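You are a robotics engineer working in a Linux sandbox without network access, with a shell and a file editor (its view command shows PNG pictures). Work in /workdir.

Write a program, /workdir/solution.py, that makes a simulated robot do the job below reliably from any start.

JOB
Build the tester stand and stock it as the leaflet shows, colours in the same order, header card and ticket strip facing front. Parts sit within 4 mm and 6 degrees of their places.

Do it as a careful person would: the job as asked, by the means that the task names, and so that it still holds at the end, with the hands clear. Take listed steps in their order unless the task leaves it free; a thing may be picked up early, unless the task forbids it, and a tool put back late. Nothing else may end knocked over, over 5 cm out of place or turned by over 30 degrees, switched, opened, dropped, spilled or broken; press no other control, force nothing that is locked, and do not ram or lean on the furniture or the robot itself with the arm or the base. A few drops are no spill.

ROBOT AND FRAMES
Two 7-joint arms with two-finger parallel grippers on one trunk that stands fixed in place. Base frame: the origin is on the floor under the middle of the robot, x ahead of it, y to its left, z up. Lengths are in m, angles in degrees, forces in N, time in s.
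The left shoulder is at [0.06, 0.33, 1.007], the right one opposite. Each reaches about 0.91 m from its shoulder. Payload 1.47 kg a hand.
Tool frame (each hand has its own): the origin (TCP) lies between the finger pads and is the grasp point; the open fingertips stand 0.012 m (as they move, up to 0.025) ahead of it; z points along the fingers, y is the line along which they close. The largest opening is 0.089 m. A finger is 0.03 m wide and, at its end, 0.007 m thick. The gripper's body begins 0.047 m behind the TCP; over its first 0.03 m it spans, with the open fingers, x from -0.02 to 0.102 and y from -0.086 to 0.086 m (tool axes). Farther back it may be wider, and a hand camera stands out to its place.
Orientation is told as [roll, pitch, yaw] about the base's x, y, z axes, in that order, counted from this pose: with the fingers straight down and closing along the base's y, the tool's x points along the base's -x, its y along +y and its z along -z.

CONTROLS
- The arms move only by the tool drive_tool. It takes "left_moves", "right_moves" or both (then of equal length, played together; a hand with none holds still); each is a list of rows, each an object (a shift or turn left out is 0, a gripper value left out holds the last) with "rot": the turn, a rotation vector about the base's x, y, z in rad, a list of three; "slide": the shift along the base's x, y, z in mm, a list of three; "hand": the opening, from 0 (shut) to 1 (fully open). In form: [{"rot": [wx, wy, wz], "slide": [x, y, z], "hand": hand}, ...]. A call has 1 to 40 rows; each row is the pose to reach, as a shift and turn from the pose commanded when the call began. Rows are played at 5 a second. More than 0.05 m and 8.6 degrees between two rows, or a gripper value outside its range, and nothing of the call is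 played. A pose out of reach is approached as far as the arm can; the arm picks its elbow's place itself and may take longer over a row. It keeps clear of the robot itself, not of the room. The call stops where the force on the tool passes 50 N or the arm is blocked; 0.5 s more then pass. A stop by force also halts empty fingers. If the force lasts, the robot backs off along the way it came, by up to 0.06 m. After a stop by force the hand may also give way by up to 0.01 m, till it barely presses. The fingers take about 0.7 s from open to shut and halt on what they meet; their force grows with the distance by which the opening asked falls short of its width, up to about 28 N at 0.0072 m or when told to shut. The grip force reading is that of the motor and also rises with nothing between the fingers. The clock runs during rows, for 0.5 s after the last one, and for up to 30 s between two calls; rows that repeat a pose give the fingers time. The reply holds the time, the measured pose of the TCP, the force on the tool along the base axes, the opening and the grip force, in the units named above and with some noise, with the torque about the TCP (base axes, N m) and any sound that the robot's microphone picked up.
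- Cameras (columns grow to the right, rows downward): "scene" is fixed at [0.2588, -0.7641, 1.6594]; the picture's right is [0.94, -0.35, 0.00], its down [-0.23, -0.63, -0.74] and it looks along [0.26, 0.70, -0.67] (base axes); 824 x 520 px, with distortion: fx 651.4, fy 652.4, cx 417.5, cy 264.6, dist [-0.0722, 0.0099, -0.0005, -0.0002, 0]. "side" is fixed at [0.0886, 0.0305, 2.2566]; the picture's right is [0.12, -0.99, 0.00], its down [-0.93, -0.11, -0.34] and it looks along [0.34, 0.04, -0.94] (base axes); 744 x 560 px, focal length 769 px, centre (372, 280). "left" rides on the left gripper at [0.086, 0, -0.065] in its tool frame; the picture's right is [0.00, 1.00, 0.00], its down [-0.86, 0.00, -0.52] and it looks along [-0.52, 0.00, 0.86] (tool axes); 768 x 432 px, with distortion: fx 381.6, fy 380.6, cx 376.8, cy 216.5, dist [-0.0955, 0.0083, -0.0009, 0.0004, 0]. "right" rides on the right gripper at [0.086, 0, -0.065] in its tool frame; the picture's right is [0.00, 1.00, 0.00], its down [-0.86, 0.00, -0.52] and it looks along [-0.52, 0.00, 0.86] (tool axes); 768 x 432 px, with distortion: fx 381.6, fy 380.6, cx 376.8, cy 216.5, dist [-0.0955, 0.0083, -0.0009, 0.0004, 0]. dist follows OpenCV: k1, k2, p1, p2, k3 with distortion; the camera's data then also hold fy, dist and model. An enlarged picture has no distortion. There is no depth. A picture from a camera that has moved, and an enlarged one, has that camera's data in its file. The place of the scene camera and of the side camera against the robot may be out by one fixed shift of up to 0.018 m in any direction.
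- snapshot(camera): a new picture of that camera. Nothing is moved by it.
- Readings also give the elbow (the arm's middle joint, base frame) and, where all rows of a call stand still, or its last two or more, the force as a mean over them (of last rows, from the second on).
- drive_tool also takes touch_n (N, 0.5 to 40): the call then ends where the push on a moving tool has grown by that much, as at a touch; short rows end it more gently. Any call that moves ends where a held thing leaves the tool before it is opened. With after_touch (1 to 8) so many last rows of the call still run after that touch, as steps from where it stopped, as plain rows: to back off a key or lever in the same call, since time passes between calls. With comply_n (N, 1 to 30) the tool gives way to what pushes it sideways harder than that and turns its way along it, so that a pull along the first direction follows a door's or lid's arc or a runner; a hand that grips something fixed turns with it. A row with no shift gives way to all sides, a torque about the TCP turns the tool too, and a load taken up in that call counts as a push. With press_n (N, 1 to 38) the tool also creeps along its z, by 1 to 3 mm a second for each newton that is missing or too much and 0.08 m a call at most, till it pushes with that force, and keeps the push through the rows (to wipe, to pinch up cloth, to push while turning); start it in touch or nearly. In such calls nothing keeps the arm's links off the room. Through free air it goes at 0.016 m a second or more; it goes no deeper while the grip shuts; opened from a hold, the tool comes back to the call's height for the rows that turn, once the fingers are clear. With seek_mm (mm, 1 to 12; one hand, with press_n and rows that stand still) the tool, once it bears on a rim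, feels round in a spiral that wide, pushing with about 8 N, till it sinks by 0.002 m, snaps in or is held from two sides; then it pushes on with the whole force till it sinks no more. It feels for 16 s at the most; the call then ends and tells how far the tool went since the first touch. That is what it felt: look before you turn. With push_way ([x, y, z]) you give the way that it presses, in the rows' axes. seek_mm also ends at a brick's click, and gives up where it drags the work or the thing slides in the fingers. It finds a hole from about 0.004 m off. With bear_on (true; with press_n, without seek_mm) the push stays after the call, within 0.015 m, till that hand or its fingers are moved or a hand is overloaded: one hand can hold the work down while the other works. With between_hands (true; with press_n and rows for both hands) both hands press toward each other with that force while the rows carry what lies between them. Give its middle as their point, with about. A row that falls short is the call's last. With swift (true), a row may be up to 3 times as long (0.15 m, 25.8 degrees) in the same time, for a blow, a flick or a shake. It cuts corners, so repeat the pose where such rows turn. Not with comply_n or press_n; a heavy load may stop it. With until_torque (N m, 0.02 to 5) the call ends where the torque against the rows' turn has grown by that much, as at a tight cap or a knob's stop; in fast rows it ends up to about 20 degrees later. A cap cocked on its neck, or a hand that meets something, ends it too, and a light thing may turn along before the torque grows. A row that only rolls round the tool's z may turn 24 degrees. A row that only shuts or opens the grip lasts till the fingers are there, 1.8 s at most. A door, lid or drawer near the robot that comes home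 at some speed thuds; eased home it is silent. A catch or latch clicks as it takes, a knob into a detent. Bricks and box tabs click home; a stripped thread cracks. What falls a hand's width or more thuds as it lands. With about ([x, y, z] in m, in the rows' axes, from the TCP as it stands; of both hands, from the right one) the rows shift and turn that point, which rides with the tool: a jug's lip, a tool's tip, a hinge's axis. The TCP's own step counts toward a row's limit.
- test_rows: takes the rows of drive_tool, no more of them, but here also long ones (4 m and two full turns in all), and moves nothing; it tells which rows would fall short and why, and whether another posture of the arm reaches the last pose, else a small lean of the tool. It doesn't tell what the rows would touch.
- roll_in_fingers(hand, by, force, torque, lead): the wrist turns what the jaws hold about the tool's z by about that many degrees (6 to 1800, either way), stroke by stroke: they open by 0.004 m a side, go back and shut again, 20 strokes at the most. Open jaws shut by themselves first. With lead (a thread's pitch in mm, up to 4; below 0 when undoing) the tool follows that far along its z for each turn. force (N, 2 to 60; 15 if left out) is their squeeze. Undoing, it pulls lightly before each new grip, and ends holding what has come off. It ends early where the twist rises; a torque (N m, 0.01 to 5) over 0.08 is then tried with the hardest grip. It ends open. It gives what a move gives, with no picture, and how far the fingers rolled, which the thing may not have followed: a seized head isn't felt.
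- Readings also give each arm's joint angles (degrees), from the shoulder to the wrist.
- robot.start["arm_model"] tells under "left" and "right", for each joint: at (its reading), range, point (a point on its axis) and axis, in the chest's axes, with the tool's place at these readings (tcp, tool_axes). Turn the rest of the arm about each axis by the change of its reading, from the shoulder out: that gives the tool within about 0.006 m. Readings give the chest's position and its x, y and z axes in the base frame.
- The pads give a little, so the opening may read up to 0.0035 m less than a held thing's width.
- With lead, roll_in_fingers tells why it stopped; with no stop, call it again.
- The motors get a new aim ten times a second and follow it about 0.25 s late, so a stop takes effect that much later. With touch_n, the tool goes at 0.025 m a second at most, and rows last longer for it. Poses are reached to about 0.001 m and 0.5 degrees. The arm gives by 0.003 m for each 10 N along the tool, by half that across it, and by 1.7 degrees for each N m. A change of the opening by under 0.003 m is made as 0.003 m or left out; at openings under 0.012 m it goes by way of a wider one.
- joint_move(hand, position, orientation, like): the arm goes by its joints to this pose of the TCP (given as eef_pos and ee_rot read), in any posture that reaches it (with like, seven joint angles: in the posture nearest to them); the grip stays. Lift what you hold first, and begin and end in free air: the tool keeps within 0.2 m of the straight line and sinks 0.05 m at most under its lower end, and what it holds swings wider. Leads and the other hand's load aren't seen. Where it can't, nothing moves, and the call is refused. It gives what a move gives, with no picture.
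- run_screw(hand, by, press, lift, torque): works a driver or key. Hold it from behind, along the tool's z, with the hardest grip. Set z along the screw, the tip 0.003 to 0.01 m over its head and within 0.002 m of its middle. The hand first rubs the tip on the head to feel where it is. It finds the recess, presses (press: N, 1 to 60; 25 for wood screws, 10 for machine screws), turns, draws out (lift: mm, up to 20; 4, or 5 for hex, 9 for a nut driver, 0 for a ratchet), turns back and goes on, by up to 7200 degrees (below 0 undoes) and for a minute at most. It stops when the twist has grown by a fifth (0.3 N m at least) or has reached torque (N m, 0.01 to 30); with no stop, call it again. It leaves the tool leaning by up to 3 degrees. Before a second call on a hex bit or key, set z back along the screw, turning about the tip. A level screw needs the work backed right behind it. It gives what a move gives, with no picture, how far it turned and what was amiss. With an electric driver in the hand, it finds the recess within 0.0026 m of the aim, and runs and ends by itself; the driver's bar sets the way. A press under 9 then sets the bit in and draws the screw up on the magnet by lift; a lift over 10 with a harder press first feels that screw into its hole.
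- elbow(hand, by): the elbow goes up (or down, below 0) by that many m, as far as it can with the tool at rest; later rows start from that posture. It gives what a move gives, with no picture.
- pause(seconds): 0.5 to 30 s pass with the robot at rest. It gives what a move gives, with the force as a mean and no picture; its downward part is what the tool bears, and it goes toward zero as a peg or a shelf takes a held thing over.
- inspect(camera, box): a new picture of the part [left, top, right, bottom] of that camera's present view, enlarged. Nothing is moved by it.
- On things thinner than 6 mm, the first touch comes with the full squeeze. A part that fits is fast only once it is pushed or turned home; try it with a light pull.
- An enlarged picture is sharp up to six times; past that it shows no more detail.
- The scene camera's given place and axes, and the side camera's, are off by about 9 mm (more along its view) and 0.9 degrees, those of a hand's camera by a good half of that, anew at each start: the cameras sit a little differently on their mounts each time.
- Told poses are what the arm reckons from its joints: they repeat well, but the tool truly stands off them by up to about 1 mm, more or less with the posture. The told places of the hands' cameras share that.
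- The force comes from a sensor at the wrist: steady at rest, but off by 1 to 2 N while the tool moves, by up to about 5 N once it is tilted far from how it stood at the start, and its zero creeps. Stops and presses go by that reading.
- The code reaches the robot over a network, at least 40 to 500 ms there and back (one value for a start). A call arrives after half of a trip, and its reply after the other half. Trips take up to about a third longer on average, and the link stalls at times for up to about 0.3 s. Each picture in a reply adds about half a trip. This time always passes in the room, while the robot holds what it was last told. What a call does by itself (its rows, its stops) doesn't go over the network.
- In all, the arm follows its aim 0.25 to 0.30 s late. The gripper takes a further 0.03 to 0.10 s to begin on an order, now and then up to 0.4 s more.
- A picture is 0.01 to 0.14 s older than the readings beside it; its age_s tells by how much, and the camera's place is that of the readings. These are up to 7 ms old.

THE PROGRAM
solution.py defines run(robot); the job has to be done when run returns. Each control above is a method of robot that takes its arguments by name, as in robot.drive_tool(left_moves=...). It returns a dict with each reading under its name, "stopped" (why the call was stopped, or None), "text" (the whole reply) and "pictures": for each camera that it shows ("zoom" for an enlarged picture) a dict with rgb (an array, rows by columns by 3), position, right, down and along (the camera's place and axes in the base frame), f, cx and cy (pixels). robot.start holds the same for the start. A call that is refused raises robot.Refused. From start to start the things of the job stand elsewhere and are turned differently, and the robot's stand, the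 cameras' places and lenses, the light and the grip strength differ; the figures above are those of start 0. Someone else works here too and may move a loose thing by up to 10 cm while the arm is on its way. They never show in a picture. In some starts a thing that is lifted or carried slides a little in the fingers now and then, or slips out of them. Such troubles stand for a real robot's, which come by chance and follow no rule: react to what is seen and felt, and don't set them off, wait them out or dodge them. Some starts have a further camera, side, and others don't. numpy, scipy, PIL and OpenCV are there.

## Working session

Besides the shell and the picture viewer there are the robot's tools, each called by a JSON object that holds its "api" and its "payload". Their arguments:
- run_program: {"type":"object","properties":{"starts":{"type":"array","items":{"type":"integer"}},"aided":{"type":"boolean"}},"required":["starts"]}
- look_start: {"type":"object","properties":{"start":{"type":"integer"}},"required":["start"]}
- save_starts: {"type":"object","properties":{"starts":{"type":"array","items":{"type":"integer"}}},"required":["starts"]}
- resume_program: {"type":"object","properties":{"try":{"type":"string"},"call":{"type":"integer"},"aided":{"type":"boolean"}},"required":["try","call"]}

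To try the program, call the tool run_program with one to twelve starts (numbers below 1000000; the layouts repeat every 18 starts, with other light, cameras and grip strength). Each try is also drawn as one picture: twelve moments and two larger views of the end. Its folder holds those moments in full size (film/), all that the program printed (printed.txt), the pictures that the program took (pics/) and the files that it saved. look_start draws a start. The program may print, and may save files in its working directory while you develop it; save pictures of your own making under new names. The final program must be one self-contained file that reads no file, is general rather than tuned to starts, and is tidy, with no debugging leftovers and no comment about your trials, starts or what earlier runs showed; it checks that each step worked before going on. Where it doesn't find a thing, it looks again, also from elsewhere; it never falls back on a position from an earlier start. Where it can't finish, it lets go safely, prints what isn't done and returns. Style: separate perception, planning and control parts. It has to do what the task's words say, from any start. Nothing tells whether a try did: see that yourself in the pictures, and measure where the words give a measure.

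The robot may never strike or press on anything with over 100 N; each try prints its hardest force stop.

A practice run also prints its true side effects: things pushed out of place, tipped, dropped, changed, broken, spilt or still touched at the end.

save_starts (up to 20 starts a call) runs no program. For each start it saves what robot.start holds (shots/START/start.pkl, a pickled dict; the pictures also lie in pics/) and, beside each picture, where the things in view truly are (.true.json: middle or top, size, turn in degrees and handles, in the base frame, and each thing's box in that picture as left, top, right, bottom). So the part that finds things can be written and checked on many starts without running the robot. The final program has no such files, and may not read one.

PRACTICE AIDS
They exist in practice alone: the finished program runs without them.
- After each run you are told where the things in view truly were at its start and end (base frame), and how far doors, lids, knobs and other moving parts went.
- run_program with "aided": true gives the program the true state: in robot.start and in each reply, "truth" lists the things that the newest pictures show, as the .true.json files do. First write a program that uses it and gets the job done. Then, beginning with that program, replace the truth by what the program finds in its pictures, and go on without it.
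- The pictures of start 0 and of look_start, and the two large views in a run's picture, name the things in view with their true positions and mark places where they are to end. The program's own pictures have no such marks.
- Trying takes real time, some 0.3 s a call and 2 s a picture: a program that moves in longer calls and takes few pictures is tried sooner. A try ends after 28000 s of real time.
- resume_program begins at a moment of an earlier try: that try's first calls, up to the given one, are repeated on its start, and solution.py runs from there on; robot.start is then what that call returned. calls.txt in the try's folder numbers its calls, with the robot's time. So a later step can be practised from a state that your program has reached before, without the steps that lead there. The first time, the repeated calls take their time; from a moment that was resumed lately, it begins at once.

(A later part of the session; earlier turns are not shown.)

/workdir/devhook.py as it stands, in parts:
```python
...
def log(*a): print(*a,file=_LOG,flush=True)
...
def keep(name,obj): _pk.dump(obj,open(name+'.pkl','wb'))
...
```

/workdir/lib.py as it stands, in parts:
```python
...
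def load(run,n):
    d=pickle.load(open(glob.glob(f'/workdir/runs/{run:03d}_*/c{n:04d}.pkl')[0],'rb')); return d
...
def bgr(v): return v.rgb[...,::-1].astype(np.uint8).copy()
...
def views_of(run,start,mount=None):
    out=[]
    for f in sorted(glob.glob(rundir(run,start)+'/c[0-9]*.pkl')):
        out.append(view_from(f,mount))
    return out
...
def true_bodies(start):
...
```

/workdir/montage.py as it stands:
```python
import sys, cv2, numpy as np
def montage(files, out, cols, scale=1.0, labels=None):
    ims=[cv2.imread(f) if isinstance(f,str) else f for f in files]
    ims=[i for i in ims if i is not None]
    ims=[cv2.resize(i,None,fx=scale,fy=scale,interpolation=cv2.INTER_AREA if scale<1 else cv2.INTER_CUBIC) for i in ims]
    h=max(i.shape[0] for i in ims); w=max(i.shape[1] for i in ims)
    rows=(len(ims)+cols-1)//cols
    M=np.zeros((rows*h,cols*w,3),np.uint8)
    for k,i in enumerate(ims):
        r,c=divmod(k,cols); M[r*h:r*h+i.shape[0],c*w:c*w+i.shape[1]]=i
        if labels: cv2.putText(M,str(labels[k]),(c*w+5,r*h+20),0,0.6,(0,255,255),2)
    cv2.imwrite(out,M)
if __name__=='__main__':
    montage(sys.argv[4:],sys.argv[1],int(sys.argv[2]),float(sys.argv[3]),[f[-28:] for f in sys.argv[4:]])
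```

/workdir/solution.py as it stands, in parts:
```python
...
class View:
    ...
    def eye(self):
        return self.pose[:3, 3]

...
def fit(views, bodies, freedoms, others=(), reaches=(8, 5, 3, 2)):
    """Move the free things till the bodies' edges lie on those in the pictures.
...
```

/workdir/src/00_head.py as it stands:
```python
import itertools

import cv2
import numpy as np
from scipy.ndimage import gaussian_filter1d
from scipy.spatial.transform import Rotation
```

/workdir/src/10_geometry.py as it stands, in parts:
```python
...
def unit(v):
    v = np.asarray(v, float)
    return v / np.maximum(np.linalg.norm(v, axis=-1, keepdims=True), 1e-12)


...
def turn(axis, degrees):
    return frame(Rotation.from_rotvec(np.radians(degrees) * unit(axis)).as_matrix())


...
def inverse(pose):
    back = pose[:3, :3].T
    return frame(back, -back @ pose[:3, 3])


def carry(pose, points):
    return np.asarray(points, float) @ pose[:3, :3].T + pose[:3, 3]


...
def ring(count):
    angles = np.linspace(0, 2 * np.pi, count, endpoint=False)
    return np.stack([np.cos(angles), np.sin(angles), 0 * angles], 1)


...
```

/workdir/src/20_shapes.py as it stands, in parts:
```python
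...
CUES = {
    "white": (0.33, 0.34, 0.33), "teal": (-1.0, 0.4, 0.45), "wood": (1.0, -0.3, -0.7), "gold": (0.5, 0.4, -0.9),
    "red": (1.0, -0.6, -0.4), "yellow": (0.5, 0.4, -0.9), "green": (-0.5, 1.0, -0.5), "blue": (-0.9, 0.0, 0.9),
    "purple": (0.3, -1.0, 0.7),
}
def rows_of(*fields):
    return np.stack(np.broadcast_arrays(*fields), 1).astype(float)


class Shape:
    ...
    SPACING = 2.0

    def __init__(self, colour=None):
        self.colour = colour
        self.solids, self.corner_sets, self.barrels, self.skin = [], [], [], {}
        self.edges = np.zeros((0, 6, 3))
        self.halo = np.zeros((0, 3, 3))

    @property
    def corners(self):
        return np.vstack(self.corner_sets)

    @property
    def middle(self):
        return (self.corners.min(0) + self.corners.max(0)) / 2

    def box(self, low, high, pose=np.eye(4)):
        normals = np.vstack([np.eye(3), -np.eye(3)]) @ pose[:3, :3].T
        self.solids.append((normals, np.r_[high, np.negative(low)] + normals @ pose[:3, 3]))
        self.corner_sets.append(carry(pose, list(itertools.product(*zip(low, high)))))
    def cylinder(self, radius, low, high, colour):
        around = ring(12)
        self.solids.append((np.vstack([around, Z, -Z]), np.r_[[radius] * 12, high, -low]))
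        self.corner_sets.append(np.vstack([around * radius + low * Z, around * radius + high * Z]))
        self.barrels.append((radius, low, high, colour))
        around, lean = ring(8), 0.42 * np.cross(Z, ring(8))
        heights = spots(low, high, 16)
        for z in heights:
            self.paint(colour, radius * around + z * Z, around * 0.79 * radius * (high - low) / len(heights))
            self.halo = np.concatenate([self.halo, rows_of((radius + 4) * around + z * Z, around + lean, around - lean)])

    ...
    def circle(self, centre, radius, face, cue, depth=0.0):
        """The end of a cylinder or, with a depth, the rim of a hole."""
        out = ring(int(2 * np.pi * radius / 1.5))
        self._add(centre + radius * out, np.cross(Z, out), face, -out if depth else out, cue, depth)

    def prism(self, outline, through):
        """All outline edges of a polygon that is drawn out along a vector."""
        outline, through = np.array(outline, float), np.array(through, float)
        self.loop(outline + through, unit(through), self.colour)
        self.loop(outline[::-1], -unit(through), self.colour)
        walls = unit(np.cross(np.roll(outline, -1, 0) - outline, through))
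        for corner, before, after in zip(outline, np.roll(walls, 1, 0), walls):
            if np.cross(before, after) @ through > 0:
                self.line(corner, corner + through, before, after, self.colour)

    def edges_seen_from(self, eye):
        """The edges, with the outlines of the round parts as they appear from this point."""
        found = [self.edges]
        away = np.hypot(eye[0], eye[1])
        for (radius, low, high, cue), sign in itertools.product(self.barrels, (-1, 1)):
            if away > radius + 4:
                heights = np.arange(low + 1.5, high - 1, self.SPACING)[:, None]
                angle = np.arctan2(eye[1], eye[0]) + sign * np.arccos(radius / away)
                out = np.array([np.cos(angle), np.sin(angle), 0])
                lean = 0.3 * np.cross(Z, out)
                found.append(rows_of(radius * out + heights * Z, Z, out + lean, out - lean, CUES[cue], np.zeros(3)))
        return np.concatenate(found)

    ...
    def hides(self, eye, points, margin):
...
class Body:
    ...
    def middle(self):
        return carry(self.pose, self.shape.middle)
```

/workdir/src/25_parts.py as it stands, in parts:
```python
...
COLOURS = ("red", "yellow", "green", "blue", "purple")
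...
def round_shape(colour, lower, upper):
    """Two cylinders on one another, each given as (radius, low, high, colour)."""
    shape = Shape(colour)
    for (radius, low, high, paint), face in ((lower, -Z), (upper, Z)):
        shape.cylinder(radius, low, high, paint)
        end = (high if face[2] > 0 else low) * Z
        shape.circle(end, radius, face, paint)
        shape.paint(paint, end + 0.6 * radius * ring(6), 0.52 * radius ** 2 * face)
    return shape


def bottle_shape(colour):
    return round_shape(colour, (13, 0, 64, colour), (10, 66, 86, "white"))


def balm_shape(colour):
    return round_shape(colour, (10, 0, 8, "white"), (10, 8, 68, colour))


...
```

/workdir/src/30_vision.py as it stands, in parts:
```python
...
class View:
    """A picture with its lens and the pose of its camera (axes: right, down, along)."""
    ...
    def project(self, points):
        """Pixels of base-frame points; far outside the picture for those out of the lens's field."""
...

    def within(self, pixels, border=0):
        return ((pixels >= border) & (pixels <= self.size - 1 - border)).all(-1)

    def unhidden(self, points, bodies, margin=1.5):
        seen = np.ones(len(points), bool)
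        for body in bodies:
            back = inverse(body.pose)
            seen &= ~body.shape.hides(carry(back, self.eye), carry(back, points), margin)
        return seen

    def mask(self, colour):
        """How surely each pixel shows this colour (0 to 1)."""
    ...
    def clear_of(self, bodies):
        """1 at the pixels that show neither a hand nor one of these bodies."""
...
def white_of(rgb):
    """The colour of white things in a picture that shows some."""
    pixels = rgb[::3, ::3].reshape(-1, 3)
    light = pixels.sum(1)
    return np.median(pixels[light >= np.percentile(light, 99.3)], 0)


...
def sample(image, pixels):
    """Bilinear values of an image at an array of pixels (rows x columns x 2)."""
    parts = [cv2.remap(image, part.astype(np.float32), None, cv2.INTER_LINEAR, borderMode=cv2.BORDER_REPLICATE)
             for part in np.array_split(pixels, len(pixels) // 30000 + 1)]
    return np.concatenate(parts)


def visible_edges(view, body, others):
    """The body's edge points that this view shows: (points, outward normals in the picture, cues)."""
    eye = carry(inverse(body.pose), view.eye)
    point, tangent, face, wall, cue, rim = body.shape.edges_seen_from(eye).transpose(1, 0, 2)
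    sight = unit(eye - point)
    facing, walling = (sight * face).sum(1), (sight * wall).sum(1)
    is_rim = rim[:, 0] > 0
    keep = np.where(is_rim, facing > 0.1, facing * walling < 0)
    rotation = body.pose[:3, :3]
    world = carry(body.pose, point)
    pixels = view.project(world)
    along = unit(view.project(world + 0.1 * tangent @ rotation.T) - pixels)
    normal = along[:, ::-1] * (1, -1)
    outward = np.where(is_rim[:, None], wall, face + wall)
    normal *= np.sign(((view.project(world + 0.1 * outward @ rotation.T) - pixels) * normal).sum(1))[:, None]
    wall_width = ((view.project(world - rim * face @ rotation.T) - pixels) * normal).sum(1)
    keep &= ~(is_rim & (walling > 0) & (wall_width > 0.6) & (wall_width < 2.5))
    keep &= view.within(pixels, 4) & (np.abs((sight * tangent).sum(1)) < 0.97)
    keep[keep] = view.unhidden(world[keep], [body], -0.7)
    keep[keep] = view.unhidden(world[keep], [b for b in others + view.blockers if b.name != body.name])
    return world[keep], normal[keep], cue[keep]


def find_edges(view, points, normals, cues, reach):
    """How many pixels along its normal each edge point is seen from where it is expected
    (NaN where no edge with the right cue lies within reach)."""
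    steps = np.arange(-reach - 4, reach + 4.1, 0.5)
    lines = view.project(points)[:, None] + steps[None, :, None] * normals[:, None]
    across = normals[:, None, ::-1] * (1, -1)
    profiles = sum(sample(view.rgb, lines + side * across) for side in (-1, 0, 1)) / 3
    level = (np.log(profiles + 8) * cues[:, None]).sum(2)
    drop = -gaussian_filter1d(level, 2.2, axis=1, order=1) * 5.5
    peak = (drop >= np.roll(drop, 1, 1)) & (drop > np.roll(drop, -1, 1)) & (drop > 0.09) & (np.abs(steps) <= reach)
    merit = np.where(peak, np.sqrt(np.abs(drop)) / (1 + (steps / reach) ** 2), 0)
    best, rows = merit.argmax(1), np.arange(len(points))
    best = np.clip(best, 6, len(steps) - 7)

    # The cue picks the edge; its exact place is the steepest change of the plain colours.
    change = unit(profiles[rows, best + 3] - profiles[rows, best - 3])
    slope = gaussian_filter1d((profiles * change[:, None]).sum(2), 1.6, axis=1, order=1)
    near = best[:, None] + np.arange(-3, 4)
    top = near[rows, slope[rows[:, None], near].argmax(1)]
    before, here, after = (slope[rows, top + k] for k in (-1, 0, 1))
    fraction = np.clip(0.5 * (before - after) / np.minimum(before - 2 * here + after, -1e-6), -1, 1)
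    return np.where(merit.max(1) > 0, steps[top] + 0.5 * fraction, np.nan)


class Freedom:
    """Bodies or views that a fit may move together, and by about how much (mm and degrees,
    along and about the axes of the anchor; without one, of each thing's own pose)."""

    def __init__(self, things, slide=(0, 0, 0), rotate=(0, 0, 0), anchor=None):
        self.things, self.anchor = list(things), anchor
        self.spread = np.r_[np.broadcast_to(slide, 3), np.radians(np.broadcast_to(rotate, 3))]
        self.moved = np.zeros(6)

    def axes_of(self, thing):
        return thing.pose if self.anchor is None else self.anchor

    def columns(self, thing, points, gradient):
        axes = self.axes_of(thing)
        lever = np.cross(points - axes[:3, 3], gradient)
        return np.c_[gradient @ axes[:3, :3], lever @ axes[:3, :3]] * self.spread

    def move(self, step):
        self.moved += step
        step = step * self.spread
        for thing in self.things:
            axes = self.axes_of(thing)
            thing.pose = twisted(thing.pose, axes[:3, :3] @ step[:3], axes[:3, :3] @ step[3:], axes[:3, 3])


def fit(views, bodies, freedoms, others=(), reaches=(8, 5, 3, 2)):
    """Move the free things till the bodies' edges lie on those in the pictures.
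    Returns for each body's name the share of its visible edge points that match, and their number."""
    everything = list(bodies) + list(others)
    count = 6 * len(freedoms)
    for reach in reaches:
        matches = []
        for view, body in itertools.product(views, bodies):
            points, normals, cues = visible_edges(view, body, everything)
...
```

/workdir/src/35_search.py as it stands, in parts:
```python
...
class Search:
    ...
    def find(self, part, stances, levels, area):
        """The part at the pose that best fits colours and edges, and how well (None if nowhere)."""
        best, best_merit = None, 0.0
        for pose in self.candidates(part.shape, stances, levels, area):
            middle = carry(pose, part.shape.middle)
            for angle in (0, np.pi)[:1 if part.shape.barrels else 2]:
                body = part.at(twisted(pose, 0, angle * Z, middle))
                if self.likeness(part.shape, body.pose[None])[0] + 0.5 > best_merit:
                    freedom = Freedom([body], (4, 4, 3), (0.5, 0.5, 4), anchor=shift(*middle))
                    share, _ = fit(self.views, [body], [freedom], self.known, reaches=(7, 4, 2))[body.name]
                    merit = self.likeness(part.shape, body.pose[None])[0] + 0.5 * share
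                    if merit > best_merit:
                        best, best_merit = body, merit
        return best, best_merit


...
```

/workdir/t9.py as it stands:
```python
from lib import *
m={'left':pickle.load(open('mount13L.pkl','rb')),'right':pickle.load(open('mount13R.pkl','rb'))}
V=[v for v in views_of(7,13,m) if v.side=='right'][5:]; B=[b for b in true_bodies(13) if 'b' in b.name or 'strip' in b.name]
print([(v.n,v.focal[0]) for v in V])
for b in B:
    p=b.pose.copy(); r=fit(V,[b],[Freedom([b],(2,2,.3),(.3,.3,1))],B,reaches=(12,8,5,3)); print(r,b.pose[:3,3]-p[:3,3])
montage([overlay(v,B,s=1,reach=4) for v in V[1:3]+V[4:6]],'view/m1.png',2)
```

View /workdir/view/m1.png

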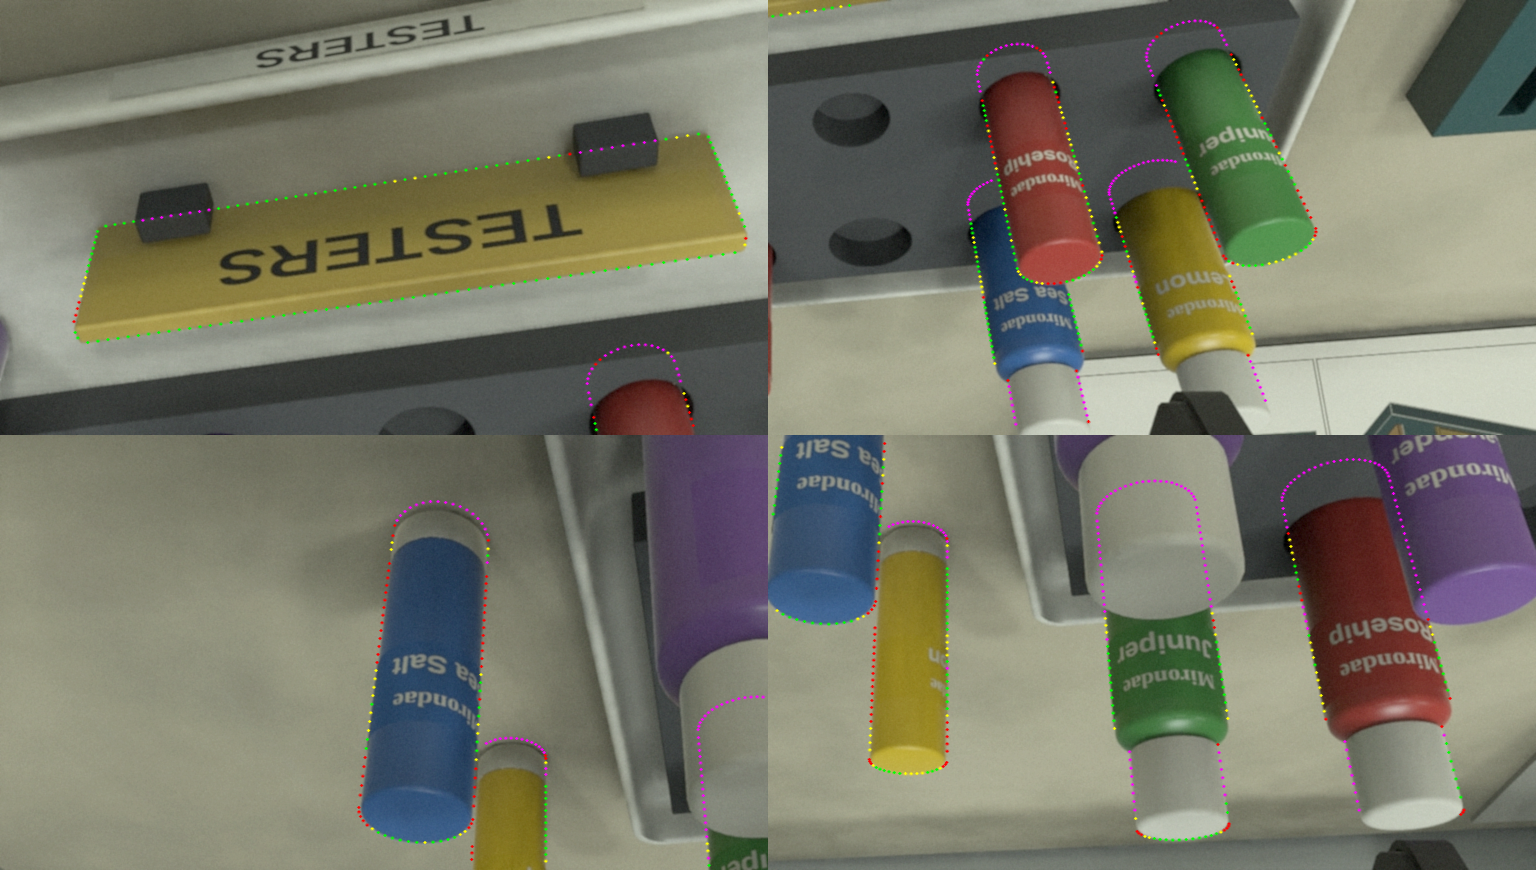

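```bash
cd /workdir && python3 - <<'E'
s=open('src/20_shapes.py').read()
s=s.replace('''    def prism(self''','''    def band(self, radius, z, away):
        """The line round a cylinder where the shape's colour ends; it is absent toward away."""
        out = ring(int(2 * np.pi * radius / 1.5))
        edges = rows_of(radius * out + z * Z, np.cross(Z, out), out, away, CUES[self.colour], np.full(3, 1e-3))
        self.edges = np.concatenate([self.edges, edges])

    def prism(self''')
s=s.replace("        self.barrels.append((radius, low, high, colour))\n","        if colour == self.colour:\n            self.barrels.append((radius, low, high))\n")
s=s.replace("for (radius, low, high, cue), sign in","for (radius, low, high), sign in").replace("out + lean, out - lean, CUES[cue], np.zeros(3))","out + lean, out - lean, CUES[self.colour], np.zeros(3))")
open('src/20_shapes.py','w').write(s)
s=open('src/25_parts.py').read()
s=s.replace('''        shape.circle(end, radius, face, paint)
        shape.paint(paint, end + 0.6 * radius * ring(6), 0.52 * radius ** 2 * face)
''','''        shape.paint(paint, end + 0.6 * radius * ring(6), 0.52 * radius ** 2 * face)
    radius, low, high, paint = upper
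    shape.circle(high * Z, radius - 0.3, Z, paint)
    shape.band(radius, low, -Z if paint == colour else Z)
''').replace("(13, 0, 64, colour)","(12.9, 0, 63, colour)").replace("(10, 8, 68, colour)","(9.75, 8, 68, colour)")
open('src/25_parts.py','w').write(s)
E
cat >> t9.py <<'E'
import collections
R=collections.defaultdict(list)
for v in V:
    if v.focal[0]<500: continue
    for b in B:
        if 'strip' in b.name: continue
        P,n,c=visible_edges(v,b,B)
        if not len(P): continue
        off=find_edges(v,P,n,c,6)*np.linalg.norm(P-v.eye,axis=1)/v.focal[0]; z=carry(inverse(b.pose),P)[:,2].round(1)
        for zz,o in zip(z,off):
            if np.isfinite(o): R[b.name.split()[1],zz if zz in(8,66,68,86) else 'side%d'%(zz//20*20)].append(o)
for k in sorted(R,key=str): print(k,len(R[k]),np.percentile(R[k],[25,50,75]))
E
python3 t9.py
```

```text
[(25, np.float64(381.6)), (26, np.float64(1082.5)), (27, np.float64(847.7)), (29, np.float64(381.6)), (30, np.float64(938.1)), (31, np.float64(921.4)), (33, np.float64(381.6))]
{'strip': (0.8075396825396826, 504)} [ 1.78 -0.09 -0.32]
{'red bottle': (0.5879120879120879, 364)} [0.91 0.17 1.81]
{'red balm': (0.7114285714285714, 350)} [0.6  0.11 0.31]
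{'yellow bottle': (0.5769230769230769, 234)} [0.97 0.58 0.25]
{'yellow balm': (0.6833333333333333, 360)} [ 2.05 -0.21  0.54]
{'green bottle': (0.5355450236966824, 422)} [0.29 0.2  0.3 ]
{'green balm': (0.662020905923345, 287)} [0.41 0.06 0.17]
{'blue bottle': (0.5635838150289018, 346)} [0.95 0.28 1.27]
{'blue balm': (0.7302325581395349, 430)} [1.56 0.07 0.09]
('balm', 'side0') 56 [-0.08 -0.01  0.21]
('balm', 'side20') 96 [-0.05 -0.01  0.1 ]
('balm', 'side40') 97 [-0.02  0.18  0.25]
('balm', 'side60') 27 [-0.06 -0.01  0.03]
('balm', np.float64(68.0)) 99 [-0.16 -0.01  0.05]
('balm', np.float64(8.0)) 73 [-0.98 -0.34 -0.04]
('bottle', 'side0') 24 [-0.06  0.18  0.57]
('bottle', 'side20') 45 [-0.15 -0.05  0.1 ]
('bottle', 'side40') 80 [0.1  0.18 0.43]
('bottle', 'side60') 7 [-0.26 -0.06  0.01]
('bottle', np.float64(66.0)) 52 [0.19 0.62 1.44]
('bottle', np.float64(86.0)) 20 [-0.17 -0.05  0.03]
```

```bash
cd /workdir && sed -i 's/(10, 66, 86, "white")/(10, 67, 86, "white")/; s/(10, 0, 8, "white"), (9.75, 8, 68, colour)/(10, 0, 8.5, "white"), (9.75, 8.5, 68, colour)/' src/25_parts.py && cat > src/37_leaflet.py <<'E'
def colour_dots(view, known):
    """The small round patches of stock colours in a view: (colour, pixel, diameter)."""
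    clear, dots = view.clear_of(known), []
    for colour in COLOURS:
        _, _, stats, middles = cv2.connectedComponentsWithStats(np.uint8(view.mask(colour) * clear > 0.4))
        for (_, _, width, height, area), middle in zip(stats[1:], middles[1:]):
            if area > 10 and area > 0.6 * width * height and 0.5 < width / height < 2:
                dots.append((colour, middle, 2 * np.sqrt(area / np.pi)))
    return dots


def read_leaflet(view, known):
    """The leaflet's plan shows the balms as five evenly spaced dots. Returns their colours from left
    to right and their pixels, or None if this view does not show them."""
    dots = colour_dots(view, known)
    for first, last in itertools.combinations(dots, 2):
        spacing = np.linalg.norm(last[1] - first[1]) / 4
        expected = np.linspace(first[1], last[1], 5)
        row = [min(dots, key=lambda dot: np.linalg.norm(dot[1] - place)) for place in expected]
        pixels = np.array([dot[1] for dot in row])
        if (len({dot[0] for dot in row}) == 5 and np.abs(pixels - expected).max() < 0.25 * spacing
                and all(0.33 < dot[2] / spacing < 0.75 for dot in row)):
            rays = unit(view.rays(pixels))
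            step = 1 if np.cross(rays[0], rays[-1])[2] < 0 else -1
            return [dot[0] for dot in row[::step]], pixels[::step]
    return None


E
cat > t10.py <<'E'
from lib import *
for st in [19,21,22,23,24,25,28,31,34,35]:
    V=views_of(13,st); B=true_bodies(st); pl=[b for b in B if b.name=='plinth'][0]
    for s in('left','right'):
        vs=[v for v in V if v.side==s]; w=white_of(np.concatenate([v.rgb for v in vs[:2]]))
        for v in vs: v.white=w
        fit(vs,[pl],[Freedom(vs,6,1)],reaches=(24,16,10,6,4,2))
    got=[(v,read_leaflet(v,B)) for v in V]
    print(st,[''.join(c[0] for c in r[0]) if r else '-' for v,r in got],end=' ')
    got=[(v,r) for v,r in got if r]
    for k in (0,4):
      if len(got)>1:
        A=np.zeros((3,3)); b=np.zeros(3)
        for v,r in got:
            d=unit(v.rays(r[1][k]))[0]; M=np.eye(3)-np.outer(d,d); A+=M; b+=M@v.eye
        print(np.linalg.solve(A,b).round(0),end=' ')
    print()
E
python3 t10.py
```

```text
19 ['rygbp', '-', 'rygbp', '-', '-', '-', '-', '-', '-', '-'] [807. -40. 865.] [799. -82. 867.] 
21 ['-', '-', 'rygbp', '-', 'rygbp', '-', 'rygbp', '-', '-', '-'] [790. -14. 867.] [782. -53. 872.] 
22 ['-', '-', 'rygbp', 'rygbp', 'rygbp', 'rygbp', 'rygbp', '-', 'rygbp', 'rygbp'] [855. -29. 792.] [856. -84. 792.] 
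23 ['-', '-', '-', '-', '-', '-', '-', '-', '-', 'rygbp'] 
24 ['-', 'rygbp', 'rygbp', 'rygbp', 'rygbp', '-', 'rygbp', '-', 'rygbp', 'rygbp'] [837.  52. 810.] [836.   2. 809.] 
25 ['-', '-', 'rygbp', '-', '-', '-', 'rygbp', '-', '-', '-'] [855. -87. 792.] [ 856. -142.  792.] 
28 ['-', '-', '-', 'rygbp', '-', '-', '-', 'rygbp', 'rygbp', '-'] [818. -95. 872.] [ 809. -127.  877.] 
31 ['-', '-', '-', '-', '-', '-', '-', '-', '-', '-'] 
34 ['rygbp', '-', '-', '-', 'rygbp', '-', '-', 'rygbp', 'rygbp', 'rygbp'] [815.   0. 838.] [808. -44. 843.] 
35 ['-', '-', '-', '-', '-', '-', '-', '-', '-', '-'] 
```

```bash
cd /workdir && cat > t11.py <<'E'
from lib import *
import json
out=[]
for st in (4,0):
  d=pickle.load(open(f'shots/{st}/start.pkl','rb'))
  for name in('side','scene'):
    v=View(d['pictures'][name]); im=bgr(v)
    c={4:(855.5,-56.5),0:(811,44)}[st]
    def P(u,s,lean=30): return np.array([c[0]+s*np.sin(np.radians(lean)),c[1]+u,792+s*np.cos(np.radians(lean))])
    q=v.project(np.array([P(-60,-58),P(330,-58),P(330,250),P(-60,250)]))
    cv2.polylines(im,[np.int32(q)],True,(0,0,255)); out.append(im)
montage(out,'view/m1.png',2,0.9)
E
python3 t11.py
```

```text
(no output)
```

View /workdir/view/m1.png

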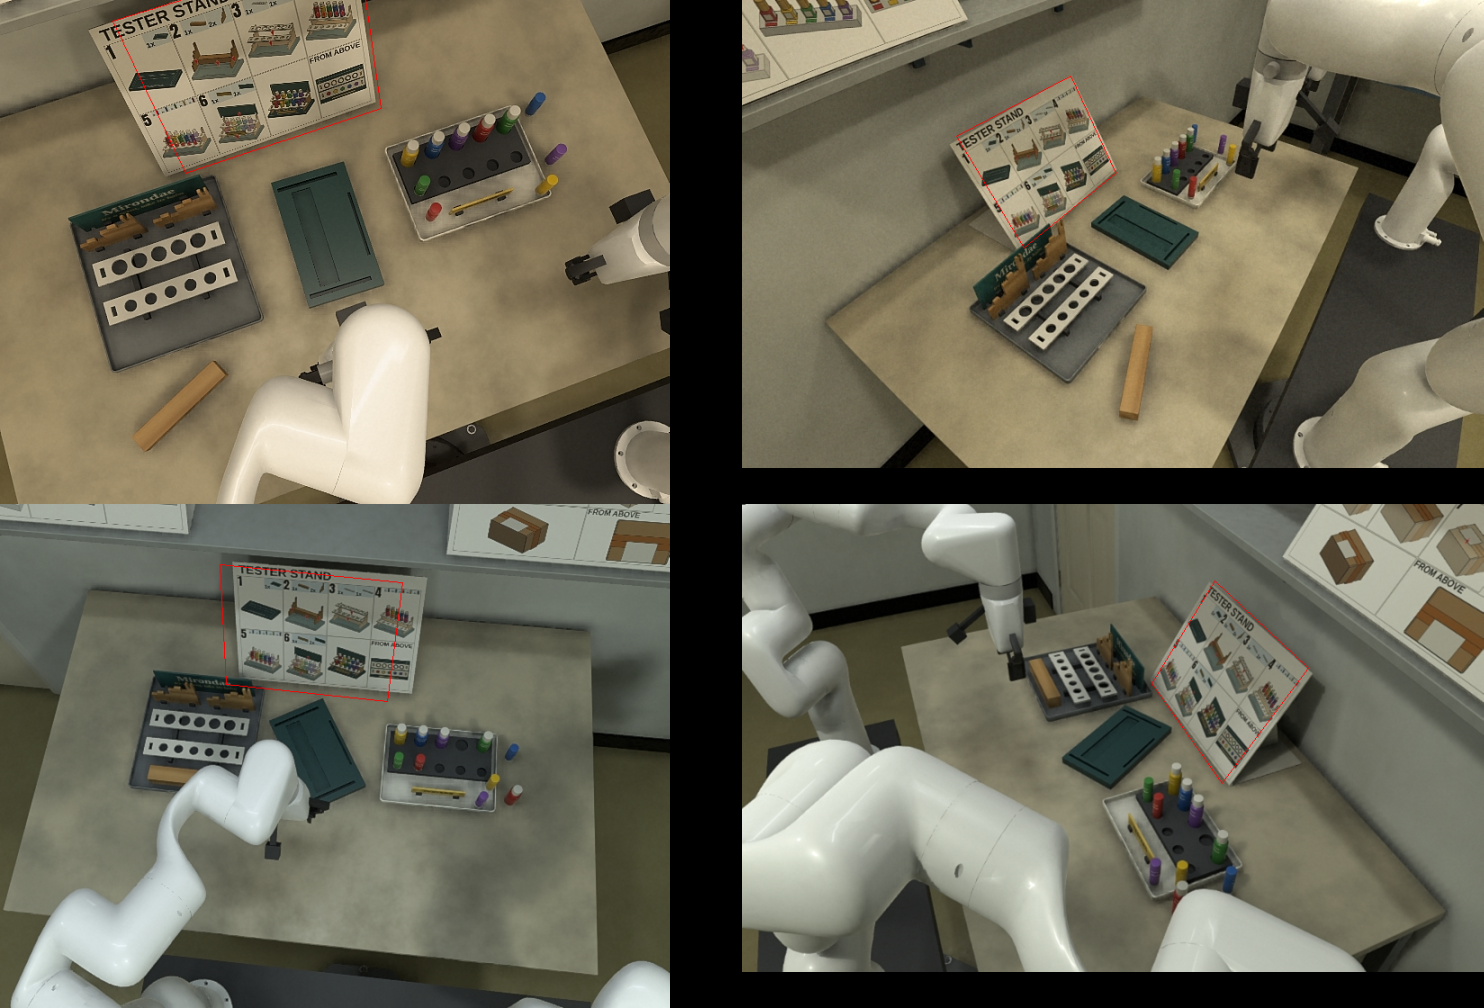

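```bash
cd /workdir && python3 - <<'E'
s=open('src/30_vision.py').read()
i=s.index('def find_edges'); j=s.index('class Freedom')
s=s[:i]+'''def find_edges(view, points, normals, cues, reach):
    """How many pixels along its normal each edge point is seen from where it is expected
    (NaN where no edge with the right cue lies within reach, given in mm)."""
    scale = view.scale_at(points)[:, None]
    stride = np.maximum(1, scale / 2.5)
    reach = np.maximum(2, reach * scale / stride)
    steps = np.arange(-np.ceil(reach.max()) - 4, np.ceil(reach.max()) + 4.1, 0.5)
    normals = (normals * stride)[:, None]
    lines = view.project(points)[:, None] + steps[None, :, None] * normals
    across = normals[..., ::-1] * (1, -1)
    profiles = sum(sample(view.rgb, lines + side * across) for side in (-1, 0, 1)) / 3
    level = np.einsum("nsc,nc->ns", np.log(profiles + 8), cues)
    drop = -gaussian_filter1d(level, 2.2, axis=1, order=1) * 5.5
    peak = (drop >= np.roll(drop, 1, 1)) & (drop > np.roll(drop, -1, 1)) & (drop > 0.09) & (np.abs(steps) <= reach)
    merit = np.where(peak, np.sqrt(np.abs(drop)) / (1 + (steps / reach) ** 2), 0)
    best, rows = merit.argmax(1), np.arange(len(points))
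    best = np.clip(best, 6, len(steps) - 7)

    # The cue picks the edge; its exact place is the steepest change of the plain colours.
    change = unit(profiles[rows, best + 3] - profiles[rows, best - 3])
    slope = gaussian_filter1d(np.einsum("nsc,nc->ns", profiles, change), 1.6, axis=1, order=1)
    near = best[:, None] + np.arange(-3, 4)
    top = near[rows, slope[rows[:, None], near].argmax(1)]
    before, here, after = (slope[rows, top + k] for k in (-1, 0, 1))
    fraction = np.clip(0.5 * (before - after) / np.minimum(before - 2 * here + after, -1e-6), -1, 1)
    return np.where(merit.max(1) > 0, (steps[top] + 0.5 * fraction) * stride[:, 0], np.nan)


'''+s[j:]
i=s.index('def fit(')
s=s[:i]+'''class Match:
    """Edge points of a body, and the lines in a view on which they were seen."""

    def __init__(self, view, body, others, reach):
        self.view, self.body = view, body
        points, self.normals, cues = visible_edges(view, body, others)
        self.local, self.scale = carry(inverse(body.pose), points), view.scale_at(points)
        self.seen = self.place_of(points) + (find_edges(view, points, self.normals, cues, reach) if len(points) else 0)
        self.noise = np.hypot(0.5, 0.15 * self.scale)

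    def place_of(self, points):
        return (self.view.project(points) * self.normals).sum(1)

    def errors(self):
        return np.nan_to_num(self.seen - self.place_of(carry(self.body.pose, self.local)), nan=1e3)

    def equations(self, freedoms, tolerance):
        """Weighted rows and errors for one step of a fit; errors beyond the tolerance (mm) count little."""
        points, errors = carry(self.body.pose, self.local), self.errors()
        gradient = np.stack([self.place_of(points + 0.01 * axis) for axis in (X, Y, Z)], 1)
        gradient = 100 * (gradient - self.place_of(points)[:, None])
        rows = np.zeros((len(points), len(freedoms), 6))
        for k, freedom in enumerate(freedoms):
            for thing, sign in ((self.body, 1), (self.view, -1)):
                if thing in freedom.things:
                    rows[:, k] += freedom.columns(thing, points, sign * gradient)
        weight = 0.4 / self.noise / (1 + (errors / np.maximum(tolerance * self.scale, 1.2 * self.noise)) ** 2)
        return rows.reshape(len(points), 6 * len(freedoms)) * weight[:, None], errors * weight


def fit(views, bodies, freedoms, others=(), reaches=(5, 3, 1.5, 1)):
    """Move the free things till the bodies' edges lie on those in the pictures, searching within each
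    of the reaches (mm) in turn. Returns for each body's name the share of its visible edge points that match."""
    everything = list(bodies) + [other for other in others if other.name not in {body.name for body in bodies}]
    for reach in reaches:
        matches = [Match(view, body, everything, reach) for view, body in itertools.product(views, bodies)]
        matches = [match for match in matches if len(match.local)]
        for tolerance in np.array([0.6, 0.3, 0.2]) * reach:
            matrix, pull = np.eye(6 * len(freedoms)), -np.concatenate([freedom.moved for freedom in freedoms])
            for match in matches:
                rows, errors = match.equations(freedoms, tolerance)
                matrix, pull = matrix + rows.T @ rows, pull + rows.T @ errors
            for freedom, step in zip(freedoms, np.linalg.solve(matrix, pull).reshape(-1, 6)):
                freedom.move(step)
    hits = {body.name: [np.zeros(12)] for body in bodies}
    for match in matches:
        hits[match.body.name].append(np.abs(match.errors()) < 2 * match.noise)
    return {name: np.concatenate(found).mean() for name, found in hits.items()}


'''
s=s.replace('''    def within(self''','''    def scale_at(self, points):
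        """Pixels per mm at these points."""
        return self.focal[0] / np.linalg.norm(points - self.eye, axis=-1)

    def within(self''')
s=s.replace('''    keep[keep] = view.unhidden(world[keep], [b for b in others + view.blockers if b.name != body.name])''','''    keep[keep] = view.unhidden(world[keep], [other for other in others + view.blockers if other.name != body.name])''')
s=s.replace('''        for body in bodies:
            back = inverse(body.pose)
            seen &= ~body.shape.hides(carry(back, self.eye), carry(back, points), margin)
''','''        sights = unit(points - self.eye)
        for body in bodies:
            offset = body.middle() - self.eye
            near = seen & (offset @ offset - np.maximum(sights @ offset, 0) ** 2 < (body.shape.radius + 3) ** 2)
            if near.any():
                back = inverse(body.pose)
                seen[near] = ~body.shape.hides(carry(back, self.eye), carry(back, points[near]), margin)
''')
open('src/30_vision.py','w').write(s)
s=open('src/35_search.py').read()
s=s.replace("share, _ = fit(","share = fit(")
open('src/35_search.py','w').write(s)
s=open('src/20_shapes.py').read()
s=s.replace('''    @property
    def corners''','''    @cached_property
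    def corners''').replace('''    @property
    def middle(self):
        return (self.corners.min(0) + self.corners.max(0)) / 2
''','''    @cached_property
    def middle(self):
        return (self.corners.min(0) + self.corners.max(0)) / 2

    @cached_property
    def radius(self):
        return np.linalg.norm(self.corners - self.middle, axis=1).max()

    @cached_property
    def wires(self):
        """Points along the edges of the solids, for measuring clearances."""
        points = []
        for corners in self.corner_sets:
            box = [(k, k | bit) for k in range(8) for bit in (1, 2, 4) if not k & bit]
            for a, b in box if len(corners) == 8 else [(k, k + 12) for k in range(12)]:
                points.append(np.linspace(corners[a], corners[b], 2 + int(np.linalg.norm(corners[b] - corners[a]) / 6)))
        return np.vstack(points)
''')
s=s.replace('''        return carry(self.pose, self.shape.middle)
''','''        return carry(self.pose, self.shape.middle)

    def gap_to(self, others, enough=15.0):
        """The least distance to any of the others (below 0 if they overlap), as far as it is under enough."""
        gap, middle = enough, self.middle()
        for other in others:
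            if np.linalg.norm(other.middle() - middle) < self.shape.radius + other.shape.radius + gap:
                for solid, wired in ((self, other), (other, self)):
                    points = carry(inverse(solid.pose) @ wired.pose, wired.shape.wires)
                    corners = solid.shape.corners
                    points = points[((points > corners.min(0) - enough) & (points < corners.max(0) + enough)).all(1)]
                    if len(points):
                        gap = min(gap, solid.shape.gap_to(points).min())
        return gap
''')
open('src/20_shapes.py','w').write(s)
s=open('src/00_head.py').read()
s=s.replace("import itertools\n","import itertools\nfrom functools import cached_property, lru_cache\n")
open('src/00_head.py','w').write(s)
E
sed -i 's/reaches=(24,16,10,6,4,2)/reaches=(20,14,9,5,3,1.5)/' t8.py; python3 t8.py 19 21 22 > o1.txt & python3 t8.py 23 28 35 > o2.txt; wait; cat o1.txt o2.txt
```

```text
19 1.20 {'plinth': np.float64(0.8760527969830295)} [-0.82  0.27  0.56] 0.6 1.1s
    [1.21 1.23 1.29 1.1  1.01 1.18 1.09 1.02 1.07 1.03 1.08 1.1  0.98 1.16 1.18 1.16 0.89] 11.4s
    ghosts [0.44 0.15 0.2  0.33 0.3  0.21 0.26 0.28 0.21 0.33 0.25 0.28 0.28 0.26 0.27 0.3  0.42]
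21 1.13 {'plinth': np.float64(0.8825167037861915)} [ 0.65  1.   -0.15] 0.6 1.0s
    [1.34 1.32 1.41 1.12 1.12 1.31 1.01 1.09 1.08 1.08 1.07 1.2  0.96 1.21 1.23 1.24 1.  ] 10.6s
    ghosts [0.46 0.42 0.18 0.15 0.14 0.27 0.3  0.4  0.25 0.31 0.2  0.19 0.26 0.26 0.34 0.29 0.33]
22 1.08 {'plinth': np.float64(0.7762112278902845)} [ 0.52 -0.18  0.19] 0.3 1.1s
    [1.27 1.24 1.24 1.05 0.96 1.18 0.84 0.98 0.99 0.99 0.99 1.18 0.85 1.17 1.13 1.11 0.81] 12.5s
    ghosts [0.42 0.4  0.12 0.08 0.16 0.18 0.39 0.42 0.3  0.24 0.16 0.24 0.29 0.26 0.26 0.27 0.15]
23 1.25 {'plinth': np.float64(0.8586891160553217)} [-0.58  1.5  -1.73] 0.8 1.1s
    [1.28 1.25 1.19 1.13 1.07 1.28 0.9  1.06 1.11 1.04 1.06 1.26 1.04 1.25 1.13 1.22 0.89] 10.7s
    ghosts [0.5  0.22 0.19 0.16 0.3  0.17 0.39 0.38 0.31 0.21 0.05 0.34 0.22 0.19 0.2  0.26 0.29]
28 1.14 {'plinth': np.float64(0.8750640697078421)} [ 0.96  0.51 -1.06] 0.3 1.1s
    [1.26 1.2  1.29 1.06 1.03 1.17 0.9  0.99 1.09 0.96 0.98 1.01 1.07 1.2  1.12 1.18 0.92] 11.1s
    ghosts [0.38 0.4  0.09 0.23 0.1  0.24 0.27 0.46 0.25 0.31 0.23 0.29 0.17 0.23 0.29 0.22 0.19]
35 1.17 {'plinth': np.float64(0.8579738245273874)} [ 0.71 -1.66  0.01] 0.4 1.2s
    [1.32 1.29 1.24 1.14 1.1  1.21 0.97 1.04 1.19 0.99 1.   1.04 1.09 1.24 1.19 1.18 0.96] 11.3s
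    ghosts [0.37 0.29 0.2  0.36 0.19 0.43 0.26 0.45 0.08 0.32 0.24 0.26 0.18 0.11 0.18 0.12 0.12]
```

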